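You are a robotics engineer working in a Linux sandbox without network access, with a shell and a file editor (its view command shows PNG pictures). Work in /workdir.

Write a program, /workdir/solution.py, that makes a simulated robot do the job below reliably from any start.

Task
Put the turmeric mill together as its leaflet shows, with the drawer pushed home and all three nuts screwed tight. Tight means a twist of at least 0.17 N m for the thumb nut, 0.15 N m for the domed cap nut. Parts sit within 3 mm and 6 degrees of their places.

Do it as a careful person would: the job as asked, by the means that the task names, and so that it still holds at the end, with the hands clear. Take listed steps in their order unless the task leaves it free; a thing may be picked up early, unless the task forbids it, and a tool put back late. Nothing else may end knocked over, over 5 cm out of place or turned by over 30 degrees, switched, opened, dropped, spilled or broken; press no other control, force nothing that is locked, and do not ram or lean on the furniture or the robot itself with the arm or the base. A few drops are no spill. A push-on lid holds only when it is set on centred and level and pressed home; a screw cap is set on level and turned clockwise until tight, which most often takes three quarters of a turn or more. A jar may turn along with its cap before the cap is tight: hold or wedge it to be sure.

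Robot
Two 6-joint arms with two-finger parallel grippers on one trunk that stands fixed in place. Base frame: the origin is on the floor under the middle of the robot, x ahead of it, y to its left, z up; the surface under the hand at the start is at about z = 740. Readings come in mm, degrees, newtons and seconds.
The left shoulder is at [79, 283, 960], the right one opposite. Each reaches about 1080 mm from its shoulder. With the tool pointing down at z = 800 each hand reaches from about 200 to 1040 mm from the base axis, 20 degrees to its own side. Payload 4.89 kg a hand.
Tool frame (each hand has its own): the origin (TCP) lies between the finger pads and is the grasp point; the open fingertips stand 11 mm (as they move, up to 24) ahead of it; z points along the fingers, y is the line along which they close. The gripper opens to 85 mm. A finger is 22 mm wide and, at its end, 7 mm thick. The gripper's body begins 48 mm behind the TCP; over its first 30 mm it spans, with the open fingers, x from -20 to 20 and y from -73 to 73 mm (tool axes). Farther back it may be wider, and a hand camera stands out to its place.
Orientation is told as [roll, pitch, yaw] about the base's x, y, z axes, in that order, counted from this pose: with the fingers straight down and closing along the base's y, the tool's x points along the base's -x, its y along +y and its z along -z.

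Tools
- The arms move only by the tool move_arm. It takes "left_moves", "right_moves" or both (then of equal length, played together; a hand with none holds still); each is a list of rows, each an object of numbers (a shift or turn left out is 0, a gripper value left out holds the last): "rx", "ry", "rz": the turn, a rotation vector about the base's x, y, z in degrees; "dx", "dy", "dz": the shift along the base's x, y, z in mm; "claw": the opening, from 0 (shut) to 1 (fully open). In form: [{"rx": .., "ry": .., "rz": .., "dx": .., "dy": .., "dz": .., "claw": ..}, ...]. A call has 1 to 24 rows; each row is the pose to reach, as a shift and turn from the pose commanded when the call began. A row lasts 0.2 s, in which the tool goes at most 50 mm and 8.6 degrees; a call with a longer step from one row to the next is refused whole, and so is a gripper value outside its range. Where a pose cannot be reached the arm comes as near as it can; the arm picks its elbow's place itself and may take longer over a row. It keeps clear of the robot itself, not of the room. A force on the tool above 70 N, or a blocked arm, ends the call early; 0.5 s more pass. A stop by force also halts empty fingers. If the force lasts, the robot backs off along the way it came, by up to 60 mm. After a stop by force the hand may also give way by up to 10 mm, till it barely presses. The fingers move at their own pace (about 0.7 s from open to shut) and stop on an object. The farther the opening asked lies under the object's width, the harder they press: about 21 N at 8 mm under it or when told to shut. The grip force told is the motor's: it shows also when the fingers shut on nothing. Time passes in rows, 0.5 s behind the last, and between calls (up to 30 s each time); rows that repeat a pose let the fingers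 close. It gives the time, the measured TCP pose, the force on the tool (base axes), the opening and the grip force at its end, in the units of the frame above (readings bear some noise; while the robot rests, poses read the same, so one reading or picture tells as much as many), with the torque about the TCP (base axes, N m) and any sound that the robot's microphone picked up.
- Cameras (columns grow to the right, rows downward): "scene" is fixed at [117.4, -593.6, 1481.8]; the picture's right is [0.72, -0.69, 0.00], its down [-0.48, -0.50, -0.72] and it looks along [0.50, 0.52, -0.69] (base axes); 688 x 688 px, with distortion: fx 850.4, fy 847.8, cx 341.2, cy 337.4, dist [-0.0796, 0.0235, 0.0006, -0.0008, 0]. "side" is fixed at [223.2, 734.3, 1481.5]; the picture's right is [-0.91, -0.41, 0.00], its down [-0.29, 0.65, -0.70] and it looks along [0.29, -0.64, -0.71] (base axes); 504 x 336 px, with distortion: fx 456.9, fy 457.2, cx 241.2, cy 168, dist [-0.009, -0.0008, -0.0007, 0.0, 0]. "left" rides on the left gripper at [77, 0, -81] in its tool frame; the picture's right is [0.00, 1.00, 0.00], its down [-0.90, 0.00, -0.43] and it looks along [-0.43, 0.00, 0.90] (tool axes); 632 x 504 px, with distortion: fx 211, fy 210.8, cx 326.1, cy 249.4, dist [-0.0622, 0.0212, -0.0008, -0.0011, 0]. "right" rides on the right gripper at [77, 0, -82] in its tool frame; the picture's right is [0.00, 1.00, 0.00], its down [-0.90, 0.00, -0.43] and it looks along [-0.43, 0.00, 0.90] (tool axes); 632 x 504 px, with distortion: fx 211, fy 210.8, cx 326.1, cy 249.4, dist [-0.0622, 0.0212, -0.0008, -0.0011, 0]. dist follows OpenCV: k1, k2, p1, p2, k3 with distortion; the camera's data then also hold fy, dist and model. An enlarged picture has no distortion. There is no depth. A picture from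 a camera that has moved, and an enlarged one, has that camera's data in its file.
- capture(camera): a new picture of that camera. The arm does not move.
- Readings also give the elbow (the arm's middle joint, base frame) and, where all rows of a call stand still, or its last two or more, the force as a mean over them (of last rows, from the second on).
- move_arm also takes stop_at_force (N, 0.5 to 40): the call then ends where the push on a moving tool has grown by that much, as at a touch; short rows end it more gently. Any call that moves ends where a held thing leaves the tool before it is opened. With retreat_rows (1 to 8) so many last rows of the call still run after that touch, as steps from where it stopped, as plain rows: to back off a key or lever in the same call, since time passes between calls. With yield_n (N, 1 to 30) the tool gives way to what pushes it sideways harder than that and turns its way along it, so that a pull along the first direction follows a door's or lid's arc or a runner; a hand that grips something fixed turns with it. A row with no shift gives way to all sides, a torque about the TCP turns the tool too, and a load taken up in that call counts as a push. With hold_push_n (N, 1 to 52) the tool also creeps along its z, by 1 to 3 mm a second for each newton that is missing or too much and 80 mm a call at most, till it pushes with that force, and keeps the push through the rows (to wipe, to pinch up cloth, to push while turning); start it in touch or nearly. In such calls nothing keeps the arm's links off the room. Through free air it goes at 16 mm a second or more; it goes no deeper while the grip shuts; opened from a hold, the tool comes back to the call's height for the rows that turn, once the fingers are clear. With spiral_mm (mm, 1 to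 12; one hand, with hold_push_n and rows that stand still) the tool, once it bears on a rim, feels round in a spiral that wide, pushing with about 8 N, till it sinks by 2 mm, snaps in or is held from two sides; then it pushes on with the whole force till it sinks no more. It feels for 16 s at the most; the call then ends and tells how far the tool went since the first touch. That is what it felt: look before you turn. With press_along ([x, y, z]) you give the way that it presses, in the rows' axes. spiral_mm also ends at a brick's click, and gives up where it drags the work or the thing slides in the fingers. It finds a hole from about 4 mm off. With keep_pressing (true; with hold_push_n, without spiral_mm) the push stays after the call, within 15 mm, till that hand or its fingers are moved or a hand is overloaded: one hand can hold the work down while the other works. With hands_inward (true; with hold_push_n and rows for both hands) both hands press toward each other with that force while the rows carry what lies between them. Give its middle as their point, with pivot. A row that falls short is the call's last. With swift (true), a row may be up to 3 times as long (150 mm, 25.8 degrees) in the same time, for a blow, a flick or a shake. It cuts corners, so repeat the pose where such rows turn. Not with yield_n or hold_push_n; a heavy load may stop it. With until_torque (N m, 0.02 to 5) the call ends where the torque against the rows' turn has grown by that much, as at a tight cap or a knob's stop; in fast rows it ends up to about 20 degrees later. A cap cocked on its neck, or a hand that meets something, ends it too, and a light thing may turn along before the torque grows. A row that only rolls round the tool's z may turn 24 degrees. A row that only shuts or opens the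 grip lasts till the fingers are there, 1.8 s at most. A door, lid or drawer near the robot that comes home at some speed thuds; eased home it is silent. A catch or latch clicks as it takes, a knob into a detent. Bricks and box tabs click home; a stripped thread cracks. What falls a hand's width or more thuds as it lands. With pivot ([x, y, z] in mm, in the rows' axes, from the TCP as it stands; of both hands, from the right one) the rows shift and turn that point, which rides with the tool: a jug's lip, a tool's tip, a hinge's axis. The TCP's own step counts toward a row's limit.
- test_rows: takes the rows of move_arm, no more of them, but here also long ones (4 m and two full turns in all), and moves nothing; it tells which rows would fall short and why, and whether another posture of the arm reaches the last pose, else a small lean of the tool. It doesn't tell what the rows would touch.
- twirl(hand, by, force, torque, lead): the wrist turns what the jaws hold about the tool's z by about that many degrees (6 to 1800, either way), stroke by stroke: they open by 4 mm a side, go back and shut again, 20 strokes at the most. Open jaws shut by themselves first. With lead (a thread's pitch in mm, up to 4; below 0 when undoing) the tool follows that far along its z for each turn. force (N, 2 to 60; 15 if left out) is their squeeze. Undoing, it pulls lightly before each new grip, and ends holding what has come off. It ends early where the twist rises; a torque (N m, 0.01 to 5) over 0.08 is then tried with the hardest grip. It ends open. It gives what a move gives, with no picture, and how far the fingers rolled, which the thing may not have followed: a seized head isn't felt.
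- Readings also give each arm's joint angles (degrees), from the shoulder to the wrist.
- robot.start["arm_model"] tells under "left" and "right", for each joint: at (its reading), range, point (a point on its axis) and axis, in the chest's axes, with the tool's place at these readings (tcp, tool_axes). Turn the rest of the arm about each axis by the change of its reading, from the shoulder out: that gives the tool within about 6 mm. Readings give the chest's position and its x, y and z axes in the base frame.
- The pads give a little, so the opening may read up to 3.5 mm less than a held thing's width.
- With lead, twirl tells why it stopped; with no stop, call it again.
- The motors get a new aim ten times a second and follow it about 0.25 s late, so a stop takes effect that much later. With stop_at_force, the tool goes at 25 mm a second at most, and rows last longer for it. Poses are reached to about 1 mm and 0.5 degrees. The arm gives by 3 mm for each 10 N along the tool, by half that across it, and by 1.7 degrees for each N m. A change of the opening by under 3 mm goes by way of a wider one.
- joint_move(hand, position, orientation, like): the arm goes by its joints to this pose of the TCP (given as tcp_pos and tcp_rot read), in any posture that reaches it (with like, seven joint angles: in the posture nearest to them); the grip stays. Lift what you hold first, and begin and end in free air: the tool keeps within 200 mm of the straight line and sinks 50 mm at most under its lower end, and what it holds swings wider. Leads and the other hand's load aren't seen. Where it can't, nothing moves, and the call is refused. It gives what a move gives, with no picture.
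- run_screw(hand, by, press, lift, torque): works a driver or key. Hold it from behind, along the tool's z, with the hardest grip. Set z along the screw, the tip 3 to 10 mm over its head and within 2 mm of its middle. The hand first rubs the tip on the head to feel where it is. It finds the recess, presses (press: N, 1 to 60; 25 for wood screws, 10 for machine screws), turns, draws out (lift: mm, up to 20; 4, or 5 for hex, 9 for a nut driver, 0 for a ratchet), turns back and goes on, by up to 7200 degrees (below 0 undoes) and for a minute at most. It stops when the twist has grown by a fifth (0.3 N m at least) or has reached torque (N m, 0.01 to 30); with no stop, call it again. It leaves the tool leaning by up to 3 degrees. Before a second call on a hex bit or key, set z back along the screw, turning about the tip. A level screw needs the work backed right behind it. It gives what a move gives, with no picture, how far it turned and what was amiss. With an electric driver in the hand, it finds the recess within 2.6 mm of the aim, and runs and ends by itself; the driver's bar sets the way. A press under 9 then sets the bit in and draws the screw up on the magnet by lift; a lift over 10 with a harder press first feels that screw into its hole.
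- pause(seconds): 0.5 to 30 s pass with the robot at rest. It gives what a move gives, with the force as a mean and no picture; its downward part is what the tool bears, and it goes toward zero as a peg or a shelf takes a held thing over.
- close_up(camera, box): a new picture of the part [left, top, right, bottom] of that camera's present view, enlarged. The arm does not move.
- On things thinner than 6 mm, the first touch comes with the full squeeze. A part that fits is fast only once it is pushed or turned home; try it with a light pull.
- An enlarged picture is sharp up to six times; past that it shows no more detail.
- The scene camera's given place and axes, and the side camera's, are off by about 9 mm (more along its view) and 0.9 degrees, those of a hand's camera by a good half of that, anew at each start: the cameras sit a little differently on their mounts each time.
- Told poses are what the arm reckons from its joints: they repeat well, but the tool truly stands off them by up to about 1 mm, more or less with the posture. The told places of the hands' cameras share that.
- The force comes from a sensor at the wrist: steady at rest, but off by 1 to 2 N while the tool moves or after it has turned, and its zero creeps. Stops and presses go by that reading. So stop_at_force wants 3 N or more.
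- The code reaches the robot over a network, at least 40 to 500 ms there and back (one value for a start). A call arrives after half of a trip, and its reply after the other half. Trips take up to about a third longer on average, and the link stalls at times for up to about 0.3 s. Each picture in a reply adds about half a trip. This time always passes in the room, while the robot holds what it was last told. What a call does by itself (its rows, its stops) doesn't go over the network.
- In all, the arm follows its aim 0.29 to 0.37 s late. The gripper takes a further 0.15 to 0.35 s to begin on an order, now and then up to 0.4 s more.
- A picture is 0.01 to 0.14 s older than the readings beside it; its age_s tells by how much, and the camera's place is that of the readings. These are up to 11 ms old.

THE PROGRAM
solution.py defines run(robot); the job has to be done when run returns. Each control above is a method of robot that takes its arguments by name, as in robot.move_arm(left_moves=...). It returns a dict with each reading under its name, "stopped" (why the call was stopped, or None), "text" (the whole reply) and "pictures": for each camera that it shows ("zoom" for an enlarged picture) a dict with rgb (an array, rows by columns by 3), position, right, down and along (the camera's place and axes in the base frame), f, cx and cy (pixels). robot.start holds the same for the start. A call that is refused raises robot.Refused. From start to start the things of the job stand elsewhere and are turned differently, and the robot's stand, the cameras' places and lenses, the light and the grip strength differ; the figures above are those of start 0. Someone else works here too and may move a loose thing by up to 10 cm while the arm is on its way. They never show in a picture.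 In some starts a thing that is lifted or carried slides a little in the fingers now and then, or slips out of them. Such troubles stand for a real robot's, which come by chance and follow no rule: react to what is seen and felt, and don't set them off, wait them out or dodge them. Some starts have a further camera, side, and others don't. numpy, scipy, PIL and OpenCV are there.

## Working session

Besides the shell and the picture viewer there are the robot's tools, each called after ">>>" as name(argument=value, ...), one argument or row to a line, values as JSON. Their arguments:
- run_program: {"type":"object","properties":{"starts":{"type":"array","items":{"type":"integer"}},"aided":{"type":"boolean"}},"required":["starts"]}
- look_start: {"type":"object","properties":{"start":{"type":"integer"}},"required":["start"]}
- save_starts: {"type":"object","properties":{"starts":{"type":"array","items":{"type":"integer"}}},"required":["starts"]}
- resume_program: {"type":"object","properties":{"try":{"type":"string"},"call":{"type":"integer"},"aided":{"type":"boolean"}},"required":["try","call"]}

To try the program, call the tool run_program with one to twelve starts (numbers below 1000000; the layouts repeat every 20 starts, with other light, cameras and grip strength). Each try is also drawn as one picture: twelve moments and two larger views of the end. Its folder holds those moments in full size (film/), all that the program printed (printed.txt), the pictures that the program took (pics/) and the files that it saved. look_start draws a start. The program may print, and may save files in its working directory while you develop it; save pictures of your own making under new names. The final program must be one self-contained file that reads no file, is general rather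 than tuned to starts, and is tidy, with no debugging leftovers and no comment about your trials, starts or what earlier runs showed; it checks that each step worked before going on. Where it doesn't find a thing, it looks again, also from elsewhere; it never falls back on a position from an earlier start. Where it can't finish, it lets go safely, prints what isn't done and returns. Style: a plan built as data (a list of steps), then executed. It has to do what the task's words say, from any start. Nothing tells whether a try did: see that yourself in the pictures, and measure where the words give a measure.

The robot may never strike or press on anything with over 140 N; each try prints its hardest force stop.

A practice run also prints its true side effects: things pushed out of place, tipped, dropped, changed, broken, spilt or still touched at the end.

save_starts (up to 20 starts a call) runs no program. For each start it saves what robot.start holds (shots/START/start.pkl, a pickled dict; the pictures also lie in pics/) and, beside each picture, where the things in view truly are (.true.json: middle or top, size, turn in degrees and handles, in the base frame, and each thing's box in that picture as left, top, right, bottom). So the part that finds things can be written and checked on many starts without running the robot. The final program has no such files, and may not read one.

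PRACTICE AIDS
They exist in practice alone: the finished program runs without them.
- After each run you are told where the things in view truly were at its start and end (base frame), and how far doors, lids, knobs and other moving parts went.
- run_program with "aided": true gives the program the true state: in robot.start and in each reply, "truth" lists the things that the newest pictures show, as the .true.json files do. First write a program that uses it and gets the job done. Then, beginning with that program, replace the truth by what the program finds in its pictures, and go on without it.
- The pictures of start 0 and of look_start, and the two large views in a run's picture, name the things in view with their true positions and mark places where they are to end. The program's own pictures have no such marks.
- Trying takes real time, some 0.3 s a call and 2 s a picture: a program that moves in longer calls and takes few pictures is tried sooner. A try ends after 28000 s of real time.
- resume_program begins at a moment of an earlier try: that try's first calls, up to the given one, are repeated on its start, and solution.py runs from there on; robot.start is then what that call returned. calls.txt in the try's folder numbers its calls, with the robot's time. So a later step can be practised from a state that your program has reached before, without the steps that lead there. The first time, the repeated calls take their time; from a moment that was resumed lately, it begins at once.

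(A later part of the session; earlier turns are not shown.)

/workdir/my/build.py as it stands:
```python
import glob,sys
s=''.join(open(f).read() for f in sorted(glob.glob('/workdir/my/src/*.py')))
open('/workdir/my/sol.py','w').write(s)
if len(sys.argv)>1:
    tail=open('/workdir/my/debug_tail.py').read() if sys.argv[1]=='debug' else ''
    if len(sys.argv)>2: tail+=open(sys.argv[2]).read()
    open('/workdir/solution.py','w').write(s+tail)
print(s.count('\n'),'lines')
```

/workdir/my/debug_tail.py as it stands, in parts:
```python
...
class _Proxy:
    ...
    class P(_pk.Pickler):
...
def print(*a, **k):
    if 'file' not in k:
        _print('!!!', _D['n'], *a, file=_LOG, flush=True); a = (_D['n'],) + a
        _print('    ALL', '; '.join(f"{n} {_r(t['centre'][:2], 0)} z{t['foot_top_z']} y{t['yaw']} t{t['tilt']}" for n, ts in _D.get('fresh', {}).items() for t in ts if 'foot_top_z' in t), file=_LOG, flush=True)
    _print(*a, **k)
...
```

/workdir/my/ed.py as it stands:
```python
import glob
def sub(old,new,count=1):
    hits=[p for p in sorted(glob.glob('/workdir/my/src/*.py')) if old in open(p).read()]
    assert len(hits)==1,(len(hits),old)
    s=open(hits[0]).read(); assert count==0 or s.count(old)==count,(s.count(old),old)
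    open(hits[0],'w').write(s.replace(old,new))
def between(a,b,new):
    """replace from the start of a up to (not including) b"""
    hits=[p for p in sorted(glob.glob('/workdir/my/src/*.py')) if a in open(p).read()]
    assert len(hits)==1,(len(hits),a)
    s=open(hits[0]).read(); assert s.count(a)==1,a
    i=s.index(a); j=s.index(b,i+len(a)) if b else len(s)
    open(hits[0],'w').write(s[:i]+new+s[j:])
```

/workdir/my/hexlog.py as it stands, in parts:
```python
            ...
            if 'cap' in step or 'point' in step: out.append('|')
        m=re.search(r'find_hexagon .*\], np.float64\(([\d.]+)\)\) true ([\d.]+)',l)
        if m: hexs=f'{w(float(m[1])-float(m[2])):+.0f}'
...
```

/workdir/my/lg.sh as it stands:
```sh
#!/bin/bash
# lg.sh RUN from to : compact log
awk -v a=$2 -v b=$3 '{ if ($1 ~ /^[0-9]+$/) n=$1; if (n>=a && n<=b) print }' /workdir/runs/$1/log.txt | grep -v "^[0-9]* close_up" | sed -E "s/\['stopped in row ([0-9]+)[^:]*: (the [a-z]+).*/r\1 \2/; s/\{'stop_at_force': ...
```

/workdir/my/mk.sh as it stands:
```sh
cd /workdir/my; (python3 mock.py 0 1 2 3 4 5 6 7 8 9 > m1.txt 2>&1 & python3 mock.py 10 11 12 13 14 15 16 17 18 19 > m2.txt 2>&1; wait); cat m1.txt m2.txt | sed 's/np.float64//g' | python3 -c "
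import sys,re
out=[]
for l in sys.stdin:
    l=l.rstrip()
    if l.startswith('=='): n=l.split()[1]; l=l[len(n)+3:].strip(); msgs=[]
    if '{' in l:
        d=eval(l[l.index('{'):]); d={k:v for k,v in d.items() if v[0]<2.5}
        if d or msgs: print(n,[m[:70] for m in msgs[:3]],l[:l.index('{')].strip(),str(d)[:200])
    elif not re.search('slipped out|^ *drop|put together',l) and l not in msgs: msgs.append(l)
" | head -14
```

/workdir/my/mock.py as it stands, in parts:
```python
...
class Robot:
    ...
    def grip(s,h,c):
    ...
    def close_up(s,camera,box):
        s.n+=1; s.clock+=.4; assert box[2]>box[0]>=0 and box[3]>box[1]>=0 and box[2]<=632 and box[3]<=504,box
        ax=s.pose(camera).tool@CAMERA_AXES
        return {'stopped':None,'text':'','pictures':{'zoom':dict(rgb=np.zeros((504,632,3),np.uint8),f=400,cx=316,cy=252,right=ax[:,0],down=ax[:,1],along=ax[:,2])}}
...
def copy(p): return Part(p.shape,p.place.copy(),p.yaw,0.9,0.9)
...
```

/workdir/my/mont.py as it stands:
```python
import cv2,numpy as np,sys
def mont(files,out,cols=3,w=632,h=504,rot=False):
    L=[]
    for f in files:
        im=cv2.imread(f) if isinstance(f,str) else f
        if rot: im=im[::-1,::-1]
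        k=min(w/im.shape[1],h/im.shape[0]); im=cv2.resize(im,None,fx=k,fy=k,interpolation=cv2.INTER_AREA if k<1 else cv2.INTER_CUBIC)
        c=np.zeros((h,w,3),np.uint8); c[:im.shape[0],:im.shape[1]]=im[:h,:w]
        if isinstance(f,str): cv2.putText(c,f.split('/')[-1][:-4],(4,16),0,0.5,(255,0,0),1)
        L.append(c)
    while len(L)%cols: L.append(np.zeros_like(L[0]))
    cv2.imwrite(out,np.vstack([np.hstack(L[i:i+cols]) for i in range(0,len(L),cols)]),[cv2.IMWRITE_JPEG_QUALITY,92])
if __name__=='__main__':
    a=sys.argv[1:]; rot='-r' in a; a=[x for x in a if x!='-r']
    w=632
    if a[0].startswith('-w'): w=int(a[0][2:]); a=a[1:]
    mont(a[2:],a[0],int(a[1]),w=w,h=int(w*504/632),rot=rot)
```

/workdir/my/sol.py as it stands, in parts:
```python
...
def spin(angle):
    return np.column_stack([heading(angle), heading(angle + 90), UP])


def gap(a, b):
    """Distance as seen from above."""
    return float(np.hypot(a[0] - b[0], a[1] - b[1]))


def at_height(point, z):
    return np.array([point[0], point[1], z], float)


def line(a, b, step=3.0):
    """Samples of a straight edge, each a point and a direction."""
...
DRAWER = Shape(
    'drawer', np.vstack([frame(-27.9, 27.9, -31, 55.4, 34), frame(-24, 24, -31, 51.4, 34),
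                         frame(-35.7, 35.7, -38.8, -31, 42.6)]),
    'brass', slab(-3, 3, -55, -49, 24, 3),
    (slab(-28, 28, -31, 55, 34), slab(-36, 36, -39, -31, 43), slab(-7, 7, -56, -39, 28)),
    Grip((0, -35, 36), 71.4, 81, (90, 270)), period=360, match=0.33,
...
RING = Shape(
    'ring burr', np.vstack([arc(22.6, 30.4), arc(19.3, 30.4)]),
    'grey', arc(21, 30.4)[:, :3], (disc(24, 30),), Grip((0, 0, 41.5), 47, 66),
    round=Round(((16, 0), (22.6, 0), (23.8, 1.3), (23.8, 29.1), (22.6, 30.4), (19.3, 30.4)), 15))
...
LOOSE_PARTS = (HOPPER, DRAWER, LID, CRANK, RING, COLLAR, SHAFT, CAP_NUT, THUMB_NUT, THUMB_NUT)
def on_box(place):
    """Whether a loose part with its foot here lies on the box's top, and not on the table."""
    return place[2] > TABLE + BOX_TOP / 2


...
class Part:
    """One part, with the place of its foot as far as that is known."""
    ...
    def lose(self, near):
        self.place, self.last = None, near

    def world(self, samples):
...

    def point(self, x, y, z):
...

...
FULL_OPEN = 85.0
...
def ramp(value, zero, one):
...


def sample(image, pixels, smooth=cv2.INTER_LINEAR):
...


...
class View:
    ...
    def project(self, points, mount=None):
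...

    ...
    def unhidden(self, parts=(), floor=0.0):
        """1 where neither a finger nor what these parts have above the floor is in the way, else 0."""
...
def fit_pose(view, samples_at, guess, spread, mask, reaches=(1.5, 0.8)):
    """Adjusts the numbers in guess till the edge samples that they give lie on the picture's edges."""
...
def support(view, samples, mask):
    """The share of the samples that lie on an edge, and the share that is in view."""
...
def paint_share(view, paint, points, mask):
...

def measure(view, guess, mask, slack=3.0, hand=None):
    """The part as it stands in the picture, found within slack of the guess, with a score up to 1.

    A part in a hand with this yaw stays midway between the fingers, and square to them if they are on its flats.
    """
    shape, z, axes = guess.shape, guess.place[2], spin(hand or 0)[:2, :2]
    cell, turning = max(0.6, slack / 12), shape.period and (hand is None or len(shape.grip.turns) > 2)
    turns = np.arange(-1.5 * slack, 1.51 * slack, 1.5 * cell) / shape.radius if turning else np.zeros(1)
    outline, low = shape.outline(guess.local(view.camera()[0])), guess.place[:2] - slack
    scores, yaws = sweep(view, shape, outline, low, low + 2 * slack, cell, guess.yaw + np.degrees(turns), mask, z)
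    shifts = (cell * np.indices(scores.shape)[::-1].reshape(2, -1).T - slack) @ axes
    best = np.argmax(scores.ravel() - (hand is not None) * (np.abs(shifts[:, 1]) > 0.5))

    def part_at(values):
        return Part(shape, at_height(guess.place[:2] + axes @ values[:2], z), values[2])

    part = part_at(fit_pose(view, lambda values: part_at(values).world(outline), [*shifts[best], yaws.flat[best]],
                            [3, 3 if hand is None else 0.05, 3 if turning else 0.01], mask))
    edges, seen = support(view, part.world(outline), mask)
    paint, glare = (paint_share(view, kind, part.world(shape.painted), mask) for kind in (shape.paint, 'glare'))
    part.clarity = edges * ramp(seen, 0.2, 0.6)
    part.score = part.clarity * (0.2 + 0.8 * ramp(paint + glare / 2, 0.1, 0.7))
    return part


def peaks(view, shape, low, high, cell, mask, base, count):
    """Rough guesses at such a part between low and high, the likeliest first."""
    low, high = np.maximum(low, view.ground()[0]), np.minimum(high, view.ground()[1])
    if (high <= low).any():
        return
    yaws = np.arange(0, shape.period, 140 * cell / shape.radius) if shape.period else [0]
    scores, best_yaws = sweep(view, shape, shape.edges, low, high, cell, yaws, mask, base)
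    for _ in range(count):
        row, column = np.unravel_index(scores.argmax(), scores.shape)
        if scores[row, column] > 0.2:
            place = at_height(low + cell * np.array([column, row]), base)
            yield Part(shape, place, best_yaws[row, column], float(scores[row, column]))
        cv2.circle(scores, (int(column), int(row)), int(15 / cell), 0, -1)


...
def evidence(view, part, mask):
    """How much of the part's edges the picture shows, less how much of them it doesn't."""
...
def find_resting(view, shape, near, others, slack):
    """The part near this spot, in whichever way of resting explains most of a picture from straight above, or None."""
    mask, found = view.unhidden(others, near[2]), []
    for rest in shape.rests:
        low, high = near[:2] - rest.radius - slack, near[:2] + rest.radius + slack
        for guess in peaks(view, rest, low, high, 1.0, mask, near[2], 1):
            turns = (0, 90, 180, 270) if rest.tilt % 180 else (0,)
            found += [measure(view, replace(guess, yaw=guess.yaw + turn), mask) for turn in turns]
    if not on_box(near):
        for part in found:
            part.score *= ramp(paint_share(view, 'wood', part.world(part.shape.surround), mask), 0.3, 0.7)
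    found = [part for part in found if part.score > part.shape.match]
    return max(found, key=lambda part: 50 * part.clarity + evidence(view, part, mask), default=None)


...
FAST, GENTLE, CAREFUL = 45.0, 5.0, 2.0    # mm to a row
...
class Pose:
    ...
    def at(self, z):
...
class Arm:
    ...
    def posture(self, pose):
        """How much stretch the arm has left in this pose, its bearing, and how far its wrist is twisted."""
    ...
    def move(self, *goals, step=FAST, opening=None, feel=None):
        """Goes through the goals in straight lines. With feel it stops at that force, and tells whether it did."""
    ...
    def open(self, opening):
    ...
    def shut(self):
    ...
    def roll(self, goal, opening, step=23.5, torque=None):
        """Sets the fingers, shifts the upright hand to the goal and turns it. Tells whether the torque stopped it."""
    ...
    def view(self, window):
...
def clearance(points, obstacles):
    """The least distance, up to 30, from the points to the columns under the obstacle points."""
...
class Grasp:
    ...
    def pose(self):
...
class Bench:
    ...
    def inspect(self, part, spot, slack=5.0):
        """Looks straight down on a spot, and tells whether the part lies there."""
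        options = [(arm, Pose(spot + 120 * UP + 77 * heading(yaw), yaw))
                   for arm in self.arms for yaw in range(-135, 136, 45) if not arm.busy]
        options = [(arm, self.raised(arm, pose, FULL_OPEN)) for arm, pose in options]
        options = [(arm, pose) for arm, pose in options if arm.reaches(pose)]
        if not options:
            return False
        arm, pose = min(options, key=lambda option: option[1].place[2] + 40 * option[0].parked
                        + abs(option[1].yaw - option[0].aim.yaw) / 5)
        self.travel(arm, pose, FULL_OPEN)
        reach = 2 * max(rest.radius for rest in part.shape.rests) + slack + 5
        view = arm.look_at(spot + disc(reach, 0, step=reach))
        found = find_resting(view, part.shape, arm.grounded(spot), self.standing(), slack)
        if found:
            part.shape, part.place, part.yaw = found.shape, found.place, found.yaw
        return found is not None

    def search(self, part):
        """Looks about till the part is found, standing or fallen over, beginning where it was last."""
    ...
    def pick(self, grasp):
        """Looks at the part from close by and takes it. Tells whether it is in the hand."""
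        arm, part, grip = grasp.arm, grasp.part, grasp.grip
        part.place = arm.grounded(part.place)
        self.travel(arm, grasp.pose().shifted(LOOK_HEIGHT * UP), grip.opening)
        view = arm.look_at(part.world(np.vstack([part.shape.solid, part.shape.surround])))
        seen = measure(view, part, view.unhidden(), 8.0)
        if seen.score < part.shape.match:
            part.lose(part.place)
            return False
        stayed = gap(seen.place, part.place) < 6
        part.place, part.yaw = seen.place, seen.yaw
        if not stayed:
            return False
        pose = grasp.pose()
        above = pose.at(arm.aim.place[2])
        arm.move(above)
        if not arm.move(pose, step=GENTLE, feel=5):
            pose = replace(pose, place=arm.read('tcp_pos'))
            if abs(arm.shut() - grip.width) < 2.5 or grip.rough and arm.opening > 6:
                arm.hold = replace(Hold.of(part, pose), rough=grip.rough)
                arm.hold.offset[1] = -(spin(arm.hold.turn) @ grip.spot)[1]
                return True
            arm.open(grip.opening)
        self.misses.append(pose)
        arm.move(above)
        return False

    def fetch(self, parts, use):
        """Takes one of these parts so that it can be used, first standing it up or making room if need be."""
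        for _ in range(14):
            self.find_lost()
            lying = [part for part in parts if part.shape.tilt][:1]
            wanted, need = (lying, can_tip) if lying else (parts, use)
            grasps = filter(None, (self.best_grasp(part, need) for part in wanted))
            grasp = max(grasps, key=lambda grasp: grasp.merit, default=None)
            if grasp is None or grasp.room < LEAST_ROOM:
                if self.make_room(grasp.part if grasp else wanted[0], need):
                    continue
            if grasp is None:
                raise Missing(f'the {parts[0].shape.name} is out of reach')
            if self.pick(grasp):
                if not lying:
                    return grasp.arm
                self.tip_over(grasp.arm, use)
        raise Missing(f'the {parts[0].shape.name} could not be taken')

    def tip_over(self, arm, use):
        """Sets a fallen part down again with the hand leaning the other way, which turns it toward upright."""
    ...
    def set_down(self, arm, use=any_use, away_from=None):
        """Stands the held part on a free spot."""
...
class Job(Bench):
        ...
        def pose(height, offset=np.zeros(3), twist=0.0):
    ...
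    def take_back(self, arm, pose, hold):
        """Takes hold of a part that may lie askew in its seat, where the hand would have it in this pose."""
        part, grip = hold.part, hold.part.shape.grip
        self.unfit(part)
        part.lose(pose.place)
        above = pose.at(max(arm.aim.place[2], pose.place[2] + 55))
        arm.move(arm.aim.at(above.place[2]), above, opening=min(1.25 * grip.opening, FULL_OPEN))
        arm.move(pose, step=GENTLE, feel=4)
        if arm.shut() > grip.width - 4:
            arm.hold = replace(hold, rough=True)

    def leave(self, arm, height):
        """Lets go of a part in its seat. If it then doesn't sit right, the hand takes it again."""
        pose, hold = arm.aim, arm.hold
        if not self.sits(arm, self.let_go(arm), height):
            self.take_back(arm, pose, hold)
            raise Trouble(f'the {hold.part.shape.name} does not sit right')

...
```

View /workdir/my/a.jpg

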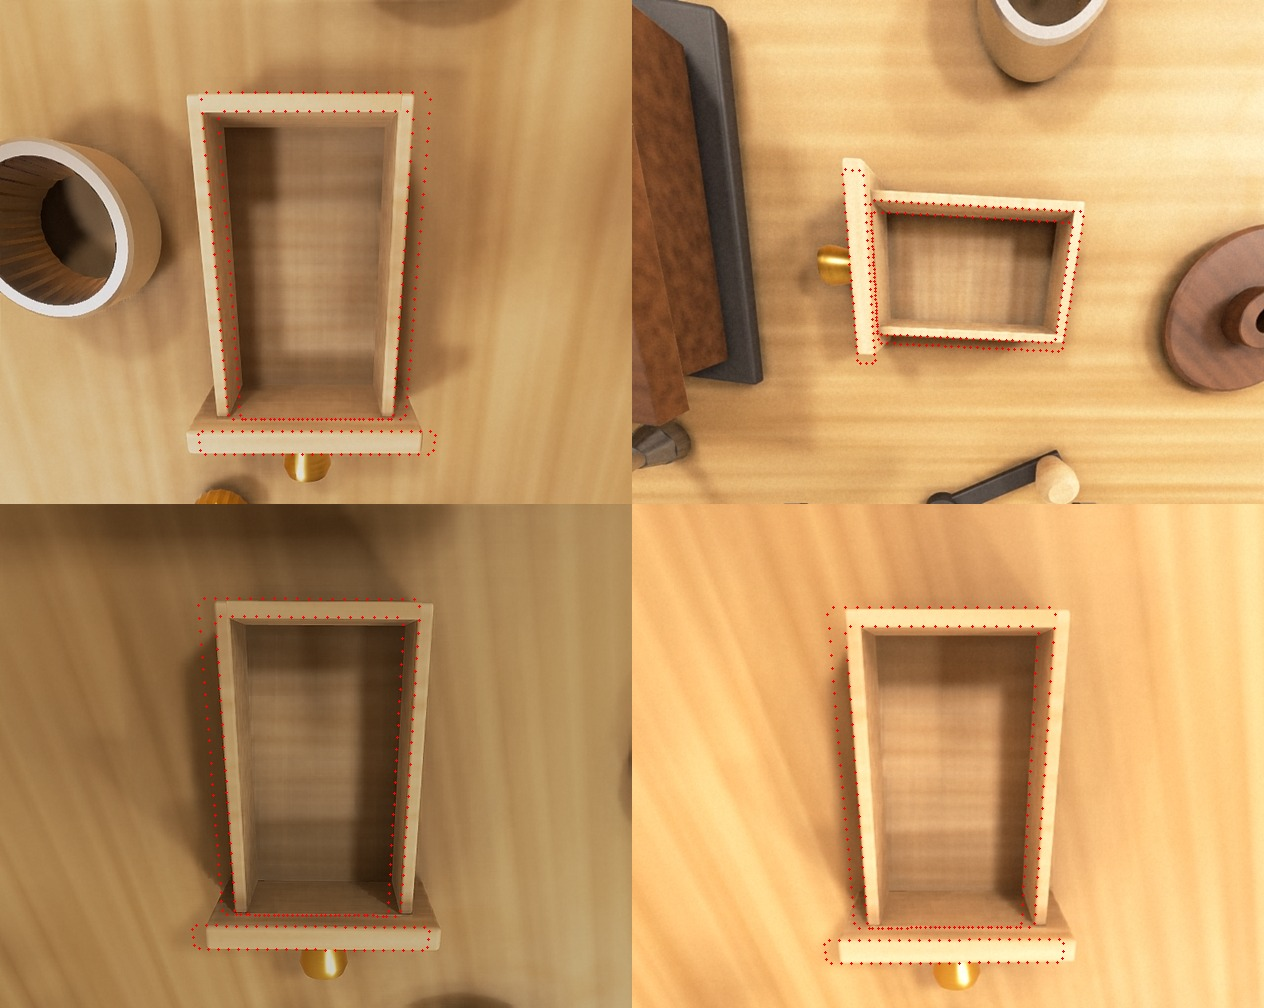

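```bash
cd /workdir/my; cat > t_dr2.py <<'E'
import rd,sol,cv2,glob,re,numpy as np
from sol import *
rim=np.vstack([line((x,-29,34),(x,53,34))[:,:3] for x in (26,-26)])
rows=[]
for f in sorted(glob.glob('/workdir/runs/02[0-9]*/log.txt')):
    run=f.split('/')[-2]; last=None
    for l in open(f):
        m=re.match(r'(\d+) close_up.*<(pick|inspect)',l)
        if m: last=int(m[1]); continue
        m=re.search(r'measure drawer \[(.*?)\] yaw (\S+) score (\S+) ERR \[(.*?)\] yaw (\S+) tilt 0',l)
        if m and last:
            p,e=np.array(eval(m[1])),np.array(eval(m[4])); y=float(m[2])-float(m[5])
            if abs(e[2])<3 and np.hypot(*e[:2])<6:
                try: v=rd.view(run,last)
                except Exception: continue
                T=Part(DRAWER,at_height(p-e,p[2]),y); mask=v.unhidden(); out=[]
                for s in (0,-3.9,3.9):
                    q=measure(v,replace(T,place=T.point(s,0,0)),mask,1.2)
                    out.append((q.clarity,float(sample(v.tones,v.project(q.world(rim))[None])[0,:,0].mean()),evidence(v,q,mask)))
                o=np.array(out); rows.append((run,last,round((e@spin(y))[0],1),*(o[0]-o[1:].max(0)).round(3)))
        last=None
print(len(rows),'wrong locks',[r[:3] for r in rows if abs(r[2])>2.5])
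A=np.array([r[3:] for r in rows]); print('min',A.min(0),'p5',np.percentile(A,5,axis=0),'med',np.median(A,0))
for r in sorted(rows,key=lambda r:r[4])[:5]: print(r)
E
python3 t_dr2.py | sed 's/np.float64//g'
```

```text
86 wrong locks [('020_start44', 45, (-3.6)), ('023_start63', 36, (-4.4)), ('024_start64', 45, (-3.9)), ('028_start80', 36, (2.9)), ('028_start83', 36, (-4.0)), ('029_start200', 42, (3.8)), ('029_start203', 36, (-3.4)), ('029_start204', 45, (-3.9))]
min [ 0.14   0.174 34.905] p5 [ 0.1645  0.198  39.7865] med [ 0.188   0.2505 45.2085]
('023_start61', 48, (-0.0), (0.19), (0.174), (47.814))
('028_start96', 48, (-0.0), (0.237), (0.175), (51.282))
('023_start51', 26, (0.0), (0.193), (0.188), (50.617))
('028_start98', 61, (0.4), (0.184), (0.188), (50.636))
('023_start61', 36, (-0.7), (0.203), (0.197), (50.533))
```

```bash
cd /workdir/my; cp sol.py sol_old.py; cat > e2.py <<'E'
from ed import *
between('''    best = np.argmax(scores.ravel() - (hand''','''def peaks(''','''    scores = scores.ravel() - (hand is not None) * (np.abs(shifts[:, 1]) > 0.5)

    def part_at(values):
        return Part(shape, at_height(guess.place[:2] + axes @ values[:2], z), values[2])

    found = []
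    for _ in range(3 if slack > 4 else 1):    # from afar, one edge of a wall is easily taken for the other
        best = scores.argmax()
        scores[np.hypot(*(shifts - shifts[best]).T) < 2.5] = -1
        part = part_at(fit_pose(view, lambda values: part_at(values).world(outline), [*shifts[best], yaws.flat[best]],
                                [3, 3 if hand is None else 0.05, 3 if turning else 0.01], mask))
        edges, seen = support(view, part.world(outline), mask)
        paint, glare = (paint_share(view, kind, part.world(shape.painted), mask) for kind in (shape.paint, 'glare'))
        part.clarity = edges * ramp(seen, 0.2, 0.6)
        part.score = part.clarity * (0.2 + 0.8 * ramp(paint + glare / 2, 0.1, 0.7))
        found.append(part)
    return max(found, key=lambda part: part.clarity)


''')
sub('''    if not on_box(near):
        for part in found:
            part.score *= ramp(paint_share(view, 'wood', part.world(part.shape.surround), mask), 0.3, 0.7)
''','')
sub('''        if found:
            part.shape, part.place, part.yaw = found.shape, found.place, found.yaw
        return found is not None
''','''        if found is None:
            return False
        doubtful = on_box(spot) or clearance(found.place[None], self.clutter) < 8
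        if doubtful and found.shape.tilt and found.score < 0.7:    # a fallen part's outline fits many things
            return False
        part.shape, part.place, part.yaw = found.shape, found.place, found.yaw
        return True
''')
sub('''        if seen.score < part.shape.match:
            part.lose(part.place)''','''        if (seen.clarity if on_box(part.place) else seen.score) < part.shape.match:    # the hopper tints bright metal
            part.lose(part.place)''')
sub('''            wanted, need = (lying, can_tip) if lying else (parts, use)
''','''            astray = [part for part in parts if on_box(part.place)]
            wanted, need = (lying, can_tip) if lying else (astray or parts, use)
''')
between('''        above = pose.at(max(arm.aim.place[2], pose.place[2] + 55))''','''    def leave(''','''        above, opening = pose.at(max(arm.aim.place[2], pose.place[2] + 55)), min(1.25 * grip.opening, FULL_OPEN)
        arm.move(arm.aim.at(above.place[2]), above, opening=opening)
        arm.move(pose, step=GENTLE, feel=4)
        turns = [-30 if arm.posture(pose)[2] > 0 else 30] * 5 * (part.shape is RING)
        while arm.shut() > grip.width + 2.5 and turns:    # a cocked ring comes free only if held where it is narrowest
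            arm.roll(replace(arm.aim, yaw=arm.aim.yaw + turns.pop()), opening)
        if arm.opening > grip.width - 4:
            arm.hold = replace(hold, rough=True)

''')
E
python3 e2.py; python3 build.py; awk 'length>120' sol.py; cat > t_m.py <<'E'
import rd,sol,sol_old,glob,re,sys,numpy as np
from sol import *
k=int(sys.argv[1]); n=0
for f in sorted(glob.glob('/workdir/runs/02[489]*/log.txt'))[k::2]:
    run=f.split('/')[-2]; last=None; cnt=0
    for l in open(f):
        m=re.match(r'(\d+) close_up.*<pick',l)
        if m: last=int(m[1]); continue
        m=re.search(r'measure (.*?) \[(.*?)\] yaw (\S+) score (\S+) ERR \[(.*?)\] yaw (\S+) tilt [01] ',l)
        if m and last and cnt<13:
            p,e=np.array(eval(m[2])),np.array(eval(m[5]))
            if abs(e[2])<3 and np.hypot(*e[:2])<7 and float(m[4])>.3:
                try: v=rd.view(run,last); g=v.guesses[0]
                except Exception: continue
                sh=[s for s in LOOSE_PARTS if s.name==m[1]][0]; cnt+=1; n+=1
                q=measure(v,Part(sh,g[1],g[2]),v.unhidden(),8.0)
                if gap(q.place,p)>.5 or gap(q.place,p-e)>2.2: print(run,last,m[1],'old err %.1f new %.1f'%(np.hypot(*e[:2]),gap(q.place,p-e)),'score',m[4],'%.2f'%q.score)
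        last=None
print(n)
E
time (python3 t_m.py 0 > m1.txt & python3 t_m.py 1 > m2.txt; wait); cat m1.txt m2.txt
```

```text
2075 lines
024_start64 45 drawer old err 4.2 new 1.6 score 0.70 0.78
024_start66 195 thumb nut old err 0.5 new 0.6 score 0.98 0.98
024_start70 29 collar old err 0.4 new 0.6 score 0.89 0.92
024_start70 275 lid old err 0.9 new 1.0 score 0.89 0.91
024_start72 354 cap nut old err 1.0 new 0.2 score 0.79 0.81
024_start76 35 drawer old err 5.8 new 1.3 score 0.46 0.19
024_start76 43 drawer old err 4.0 new 1.8 score 0.60 0.49
028_start80 36 drawer old err 3.0 new 1.0 score 0.81 0.93
029_start200 42 drawer old err 3.8 new 0.6 score 0.74 0.95
029_start204 45 drawer old err 4.0 new 1.2 score 0.85 0.72
200
024_start65 299 collar old err 1.0 new 0.9 score 0.96 0.98
024_start69 60 burr shaft old err 0.7 new 0.8 score 0.72 0.75
024_start71 26 drawer old err 4.5 new 0.4 score 0.60 0.65
024_start79 299 crank old err 0.4 new 1.0 score 0.74 0.75
028_start83 36 drawer old err 4.1 new 1.1 score 0.73 0.82
028_start96 35 drawer old err 5.9 new 0.7 score 0.64 0.46
028_start96 291 lid old err 1.0 new 0.8 score 0.88 0.93
028_start98 26 thumb nut old err 0.6 new 0.1 score 0.91 0.95
029_start203 36 drawer old err 3.7 new 1.4 score 0.80 0.85
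029_start205 559 thumb nut old err 0.4 new 0.7 score 0.93 0.94
190
real	0m31.173s
user	0m53.993s
sys	0m4.873s
```

```bash
cd /workdir/my; cat > t_dr.py <<'E'
import rd,sol,cv2,numpy as np
from sol import *
from mont import mont
L=[]
for run,c in (('024_start76',35),('024_start76',43),('028_start96',35),('029_start204',45)):
    v=rd.view(run,c); im=v.rgb[:,:,::-1].copy(); g=v.guesses[0]; P=measure(v,Part(DRAWER,g[1],g[2]),v.unhidden(),8.0)
    for q in v.project(P.world(DRAWER.edges)): cv2.circle(im,tuple(np.round(q).astype(int)),1,(0,0,255),-1)
    for q in v.project(P.world(DRAWER.painted)): cv2.circle(im,tuple(np.round(q).astype(int)),1,(255,0,0),-1)
    print(run,P.score,P.clarity)
    L.append(im)
mont(L,'a.jpg',4,w=400,h=320)
E
python3 t_dr.py; grep -h "measure drawer" /workdir/runs/02[3489]*/log.txt | awk '$5+0<750 {print $9}' | sort -n | awk '{printf "%s ",$1}'
```

```text
024_start76 0.1902272939682007 0.9511364698410034
024_start76 0.48859017101840535 0.9559372663497925
028_start96 0.4587596945971025 0.8975732922554016
029_start204 0.7226101267858206 0.9887558221817017
0.00 0.20 0.44 0.44 0.46 0.49 0.60 0.60 0.64 0.66 0.66 0.68 0.69 0.70 0.71 0.73 0.74 0.75 0.76 0.77 0.78 0.80 0.80 0.81 0.81 0.81 0.81 0.81 0.81 0.82 0.82 0.82 0.82 0.82 0.83 0.83 0.83 0.83 0.83 0.83 0.83 0.84 0.84 0.84 0.85 0.85 0.88 0.88 0.91 0.92 0.92 0.94 0.94 0.94 0.94 0.94 0.94 0.95 0.96 0.96 0.96 0.96 0.96 0.99 0.99 0.99 0.99 1.00 
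```

View /workdir/my/a.jpg

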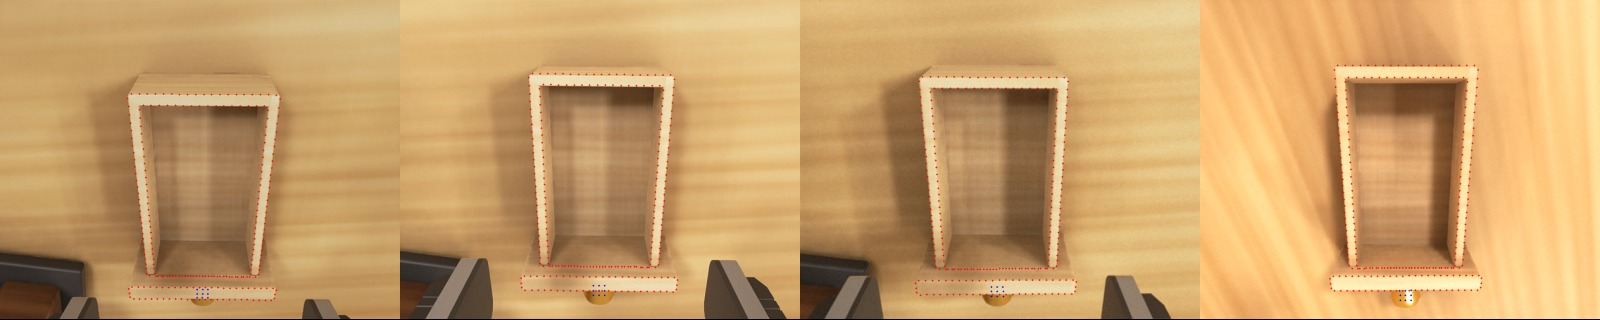

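```bash
cd /workdir/my; python3 - <<'E'
from ed import *
sub('''        if (seen.clarity if on_box(part.place) else seen.score) < part.shape.match:    # the hopper tints bright metal
''','''        if seen.score < part.shape.match and seen.clarity < 0.8:
''')
E
python3 build.py; bash mk.sh; DROP='thumb nut,ring burr,cap nut' python3 mock.py 4 5 2>&1 | cut -c1-160; bash lg.sh 029_start201 60 118 170 | grep "find_\|measure\|!!!\|shut\|STOP\|let_go" | head -24;  bash lg.sh 029_start204 112 175 170 | grep "find_\|measure\|!!!\|shut\|let_go" | head -24
```

```text
2075 lines
== 4    drop ring burr 180 [695. 108. 740.] 39
Could not set the ring burr in: the ring burr has slipped out of the fingers.
   drop thumb nut 90 [566.  47. 740.] 134
Could not screw the first thumb nut tight: the thumb nut has slipped out of the fingers.
   drop cap nut 150 [ 574. -165.  740.] -2
Could not screw the cap nut tight: the cap nut has slipped out of the fingers.
The mill is put together.
   clock 962 calls 496 picks 21 cpu 21 {'screw the firs|hand-box': (0.0, 150), 'screw the firs|hand-hopper': (3.5, 233), 'screw the seco|hand-hopper': (3.5, 308
== 5    drop ring burr 180 [653. 286. 740.] -161
Could not set the ring burr in: the ring burr has slipped out of the fingers.
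   drop thumb nut 90 [ 638. -110.  740.] -162
Could not screw the first thumb nut tight: the thumb nut has slipped out of the fingers.
   drop cap nut 120 [ 828. -198.  740.] 171
Could not screw the cap nut tight: the cap nut has slipped out of the fingers.
The mill is put together.
   clock 880 calls 461 picks 19 cpu 13 {'hand-table': (np.float64(2.7), 374), 'set the ring b|hand-box': (3.9, 95), 'screw the firs|hand-hopper': (3.5, 215), 's
62 138.9 l move<take_back<insert 12 sf4 [607.7,-117.8,860.0] [0.0,0.1,-3.8] F [-0.5,0.5,1.3] T [-0.1,0.05,-0.03] w 82.9 0.9 STOP r10 the force
63 140.9 l shut<take_back<insert 1 [608.6,-116.9,860.8] [0.1,-0.2,-3.7] F [1.2,3.4,3.0] T [0.06,0.0,0.02] w 0.0 30.6 
!!! 63 Could not set the ring burr in: STAGED DROP (45,-20).
 find_part ring burr -> None
 find_resting view 70 ring burr -> tilt None None
 find_resting view 73 ring burr -> tilt None None
 find_resting view 75 ring burr -> tilt None None
 find_resting view 78 ring burr -> tilt 0.0 ring burr [606.0,-121.3,817.7] yaw -0.0 score 0.73 ERR [4.0,7.7,15.7] yaw 0.0 tilt 36
 measure ring burr [606.4,-120.5,817.7] yaw -0.0 score 0.66 ERR [4.4,8.5,15.7] yaw 0.0 tilt 36 moved [0.4,0.8,0.0] -0.0
83 180.1 r shut<pick<fetch 1 [606.6,-120.5,859.2] [0.1,0.2,-130.0] F [0.4,0.1,0.3] T [-0.02,0.07,0.02] w 48.3 42.3 
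 measure ring burr [606.6,-117.6,828.6] yaw -3.7 score 0.25 ERR [4.6,8.4,16.6] yaw 0.0 tilt 35 moved [-0.5,0.1,0.0] 0.0
 measure box [606.2,-117.6,740.6] yaw -94.1 score 0.90 ERR [0.2,0.4,0.6] yaw -0.1 tilt 0 moved [-0.8,0.3,0.0] -0.4
87 185.6 r move<lower<_staged 16 sf4.0 [606.6,-117.8,860.8] [0.0,0.2,-134.2] F [-0.2,-0.1,-1.4] T [0.05,-0.03,-0.02] w 48.0 40.5 STOP r7 the force
89 189.1 r move<lower<_staged 24 sf4.0 [607.7,-117.8,859.1] [0.0,0.2,-134.2] F [0.4,0.0,-1.5] T [0.0,0.06,-0.01] w 47.7 39.6 STOP r8 the force
91 192.4 r move<lower<_staged 23 sf4.0 [607.7,-116.7,858.7] [0.0,0.2,-134.2] F [-0.6,0.0,-2.0] T [0.03,-0.09,0.0] w 47.7 39.4 STOP r8 the force
93 195.4 r move<lower<_staged 23 sf4.0 [606.5,-117.2,859.9] [0.0,0.2,-134.2] F [-0.4,-0.2,-1.6] T [0.05,-0.06,0.01] w 47.7 40.0 STOP r6 the force
95 198.5 r move<lower<_staged 24 sf4.0 [605.8,-117.6,860.5] [0.0,0.2,-134.2] F [-0.4,-0.4,-1.7] T [0.07,-0.06,-0.01] w 47.7 39.5 STOP r6 the force
97 201.8 r move<lower<_staged 24 sf4.0 [606.3,-118.4,859.9] [0.0,0.2,-134.2] F [-0.2,-0.1,-2.3] T [0.04,-0.05,-0.01] w 47.7 40.1 STOP r8 the force
99 205.0 r move<lower<_staged 24 sf4.0 [607.0,-118.6,859.7] [0.0,0.2,-134.2] F [0.4,0.2,-2.4] T [-0.03,0.04,0.01] w 47.7 39.9 STOP r7 the force
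101 208.3 r move<lower<_staged 24 sf4.0 [608.4,-117.7,859.2] [-0.1,0.2,-134.2] F [-1.3,1.6,-0.4] T [0.03,-0.03,-0.02] w 47.7 39.9 STOP r7 the force
103 211.7 r move<lower<_staged 23 sf4.0 [608.6,-115.7,857.9] [0.0,0.2,-134.2] F [0.6,0.3,-1.5] T [-0.01,0.04,0.0] w 47.7 39.7 STOP r8 the force
105 214.7 r move<lower<_staged 22 sf4.0 [606.8,-115.3,859.4] [0.0,0.2,-134.2] F [0.0,0.1,-1.8] T [0.0,-0.01,-0.01] w 47.7 39.6 STOP r6 the force
107 217.6 r move<lower<_staged 23 sf4.0 [605.1,-116.4,860.7] [0.0,0.3,-134.2] F [1.0,0.0,-0.9] T [0.08,-0.07,0.0] w 47.7 39.6 STOP r6 the force
109 220.7 r move<lower<_staged 24 sf4.0 [604.5,-118.1,861.2] [0.1,0.3,-134.2] F [1.3,-0.3,-1.1] T [0.11,0.01,-0.02] w 47.7 39.6 STOP r6 the force
113 237.4 r shut<pick<fetch 1 [708.0,-199.2,788.5] [0.0,29.9,-35.3] F [0.7,0.0,-0.1] T [0.01,0.04,0.04] w 78.4 30.3 
118 254.8 r shut<take_back<insert 1 [664.8,-28.5,869.1] [0.5,30.1,-33.1] F [3.1,5.7,4.2] T [0.02,0.02,0.01] w 21.2 29.3 
!!! 118 Could not set the hopper on its studs: STAGED DROP (3,0).
 find_part hopper -> None
 find_resting view 124 hopper -> tilt None None
 find_resting view 127 hopper -> tilt 0.0 hopper [654.5,-45.0,817.2] yaw 138.7 score 0.48 ERR [0.5,1.0,14.2] yaw 3.7 tilt 15
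 measure box [663.5,-30.5,740.1] yaw -88.3 score 0.63 ERR [0.5,-0.5,0.1] yaw -0.3 tilt 0 moved [-0.3,-0.4,0.0] -0.0
 measure hopper [651.3,-49.5,817.2] yaw 142.9 score 0.45 ERR [-2.7,-3.5,14.2] yaw 7.9 tilt 15 moved [-3.2,-4.4,0.0] 4.2
134 308.8 r shut<pick<fetch 1 [651.5,-49.4,865.9] [0.3,30.0,-76.7] F [0.7,-0.1,-0.1] T [0.01,0.09,0.03] w 79.2 29.3 
 measure hopper [663.0,-29.4,936.2] yaw 136.2 score 0.26 ERR [-3.0,-2.4,13.2] yaw 7.2 tilt 15 moved [-0.0,0.6,0.0] -0.5
!!! 172 Could not set the hopper on its studs: the hopper did not go in.
175 378.3 r open<let_go<set_down 1 [670.8,-191.1,787.2] [-0.1,29.9,-37.1] F [-0.9,-0.2,-0.5] T [0.05,-0.08,-0.05] w 85.2 0.0 
```

```bash
cd /workdir/my; python3 - <<'E'
from ed import *
sub('''                if not lying:
                    return grasp.arm
                self.tip_over(grasp.arm, use)
''','''                if lying:
                    self.tip_over(grasp.arm, use)
                elif astray:    # it may have lain askew there
                    self.set_down(grasp.arm, use)
                else:
                    return grasp.arm
''')
E
python3 build.py plain; DROP='thumb nut,hopper' python3 mock.py 6 7 2>&1 | cut -c1-120; cmp sol.py ../solution.py && echo same; cp -r src src_run030; awk 'length>120' sol.py; python3 -m pyflakes sol.py 2>&1 | head -3
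```

```text
2078 lines
== 6    drop hopper 81 [ 625. -206.  740.] -47
Could not set the hopper on its studs: the hopper has slipped out of the fingers.
   drop thumb nut 180 [391. -83. 740.] 103
Could not screw the first thumb nut tight: the thumb nut has slipped out of the fingers.
The mill is put together.
   clock 835 calls 437 picks 16 cpu 13 {'set the ring b|hand-box': (3.8, 62), 'screw the firs|hand-hopper': (3.5, 218), 
== 7    drop hopper 81 [543. -91. 740.] 99
Could not set the hopper on its studs: the hopper has slipped out of the fingers.
   drop thumb nut 180 [700.  -4. 740.] -20
Could not screw the first thumb nut tight: the thumb nut has slipped out of the fingers.
The mill is put together.
   clock 875 calls 453 picks 18 cpu 29 {'set the ring b|hand-box': (3.8, 52), 'screw the firs|hand-hopper': (3.5, 228), 
same
python3.13: No module named pyflakes
```

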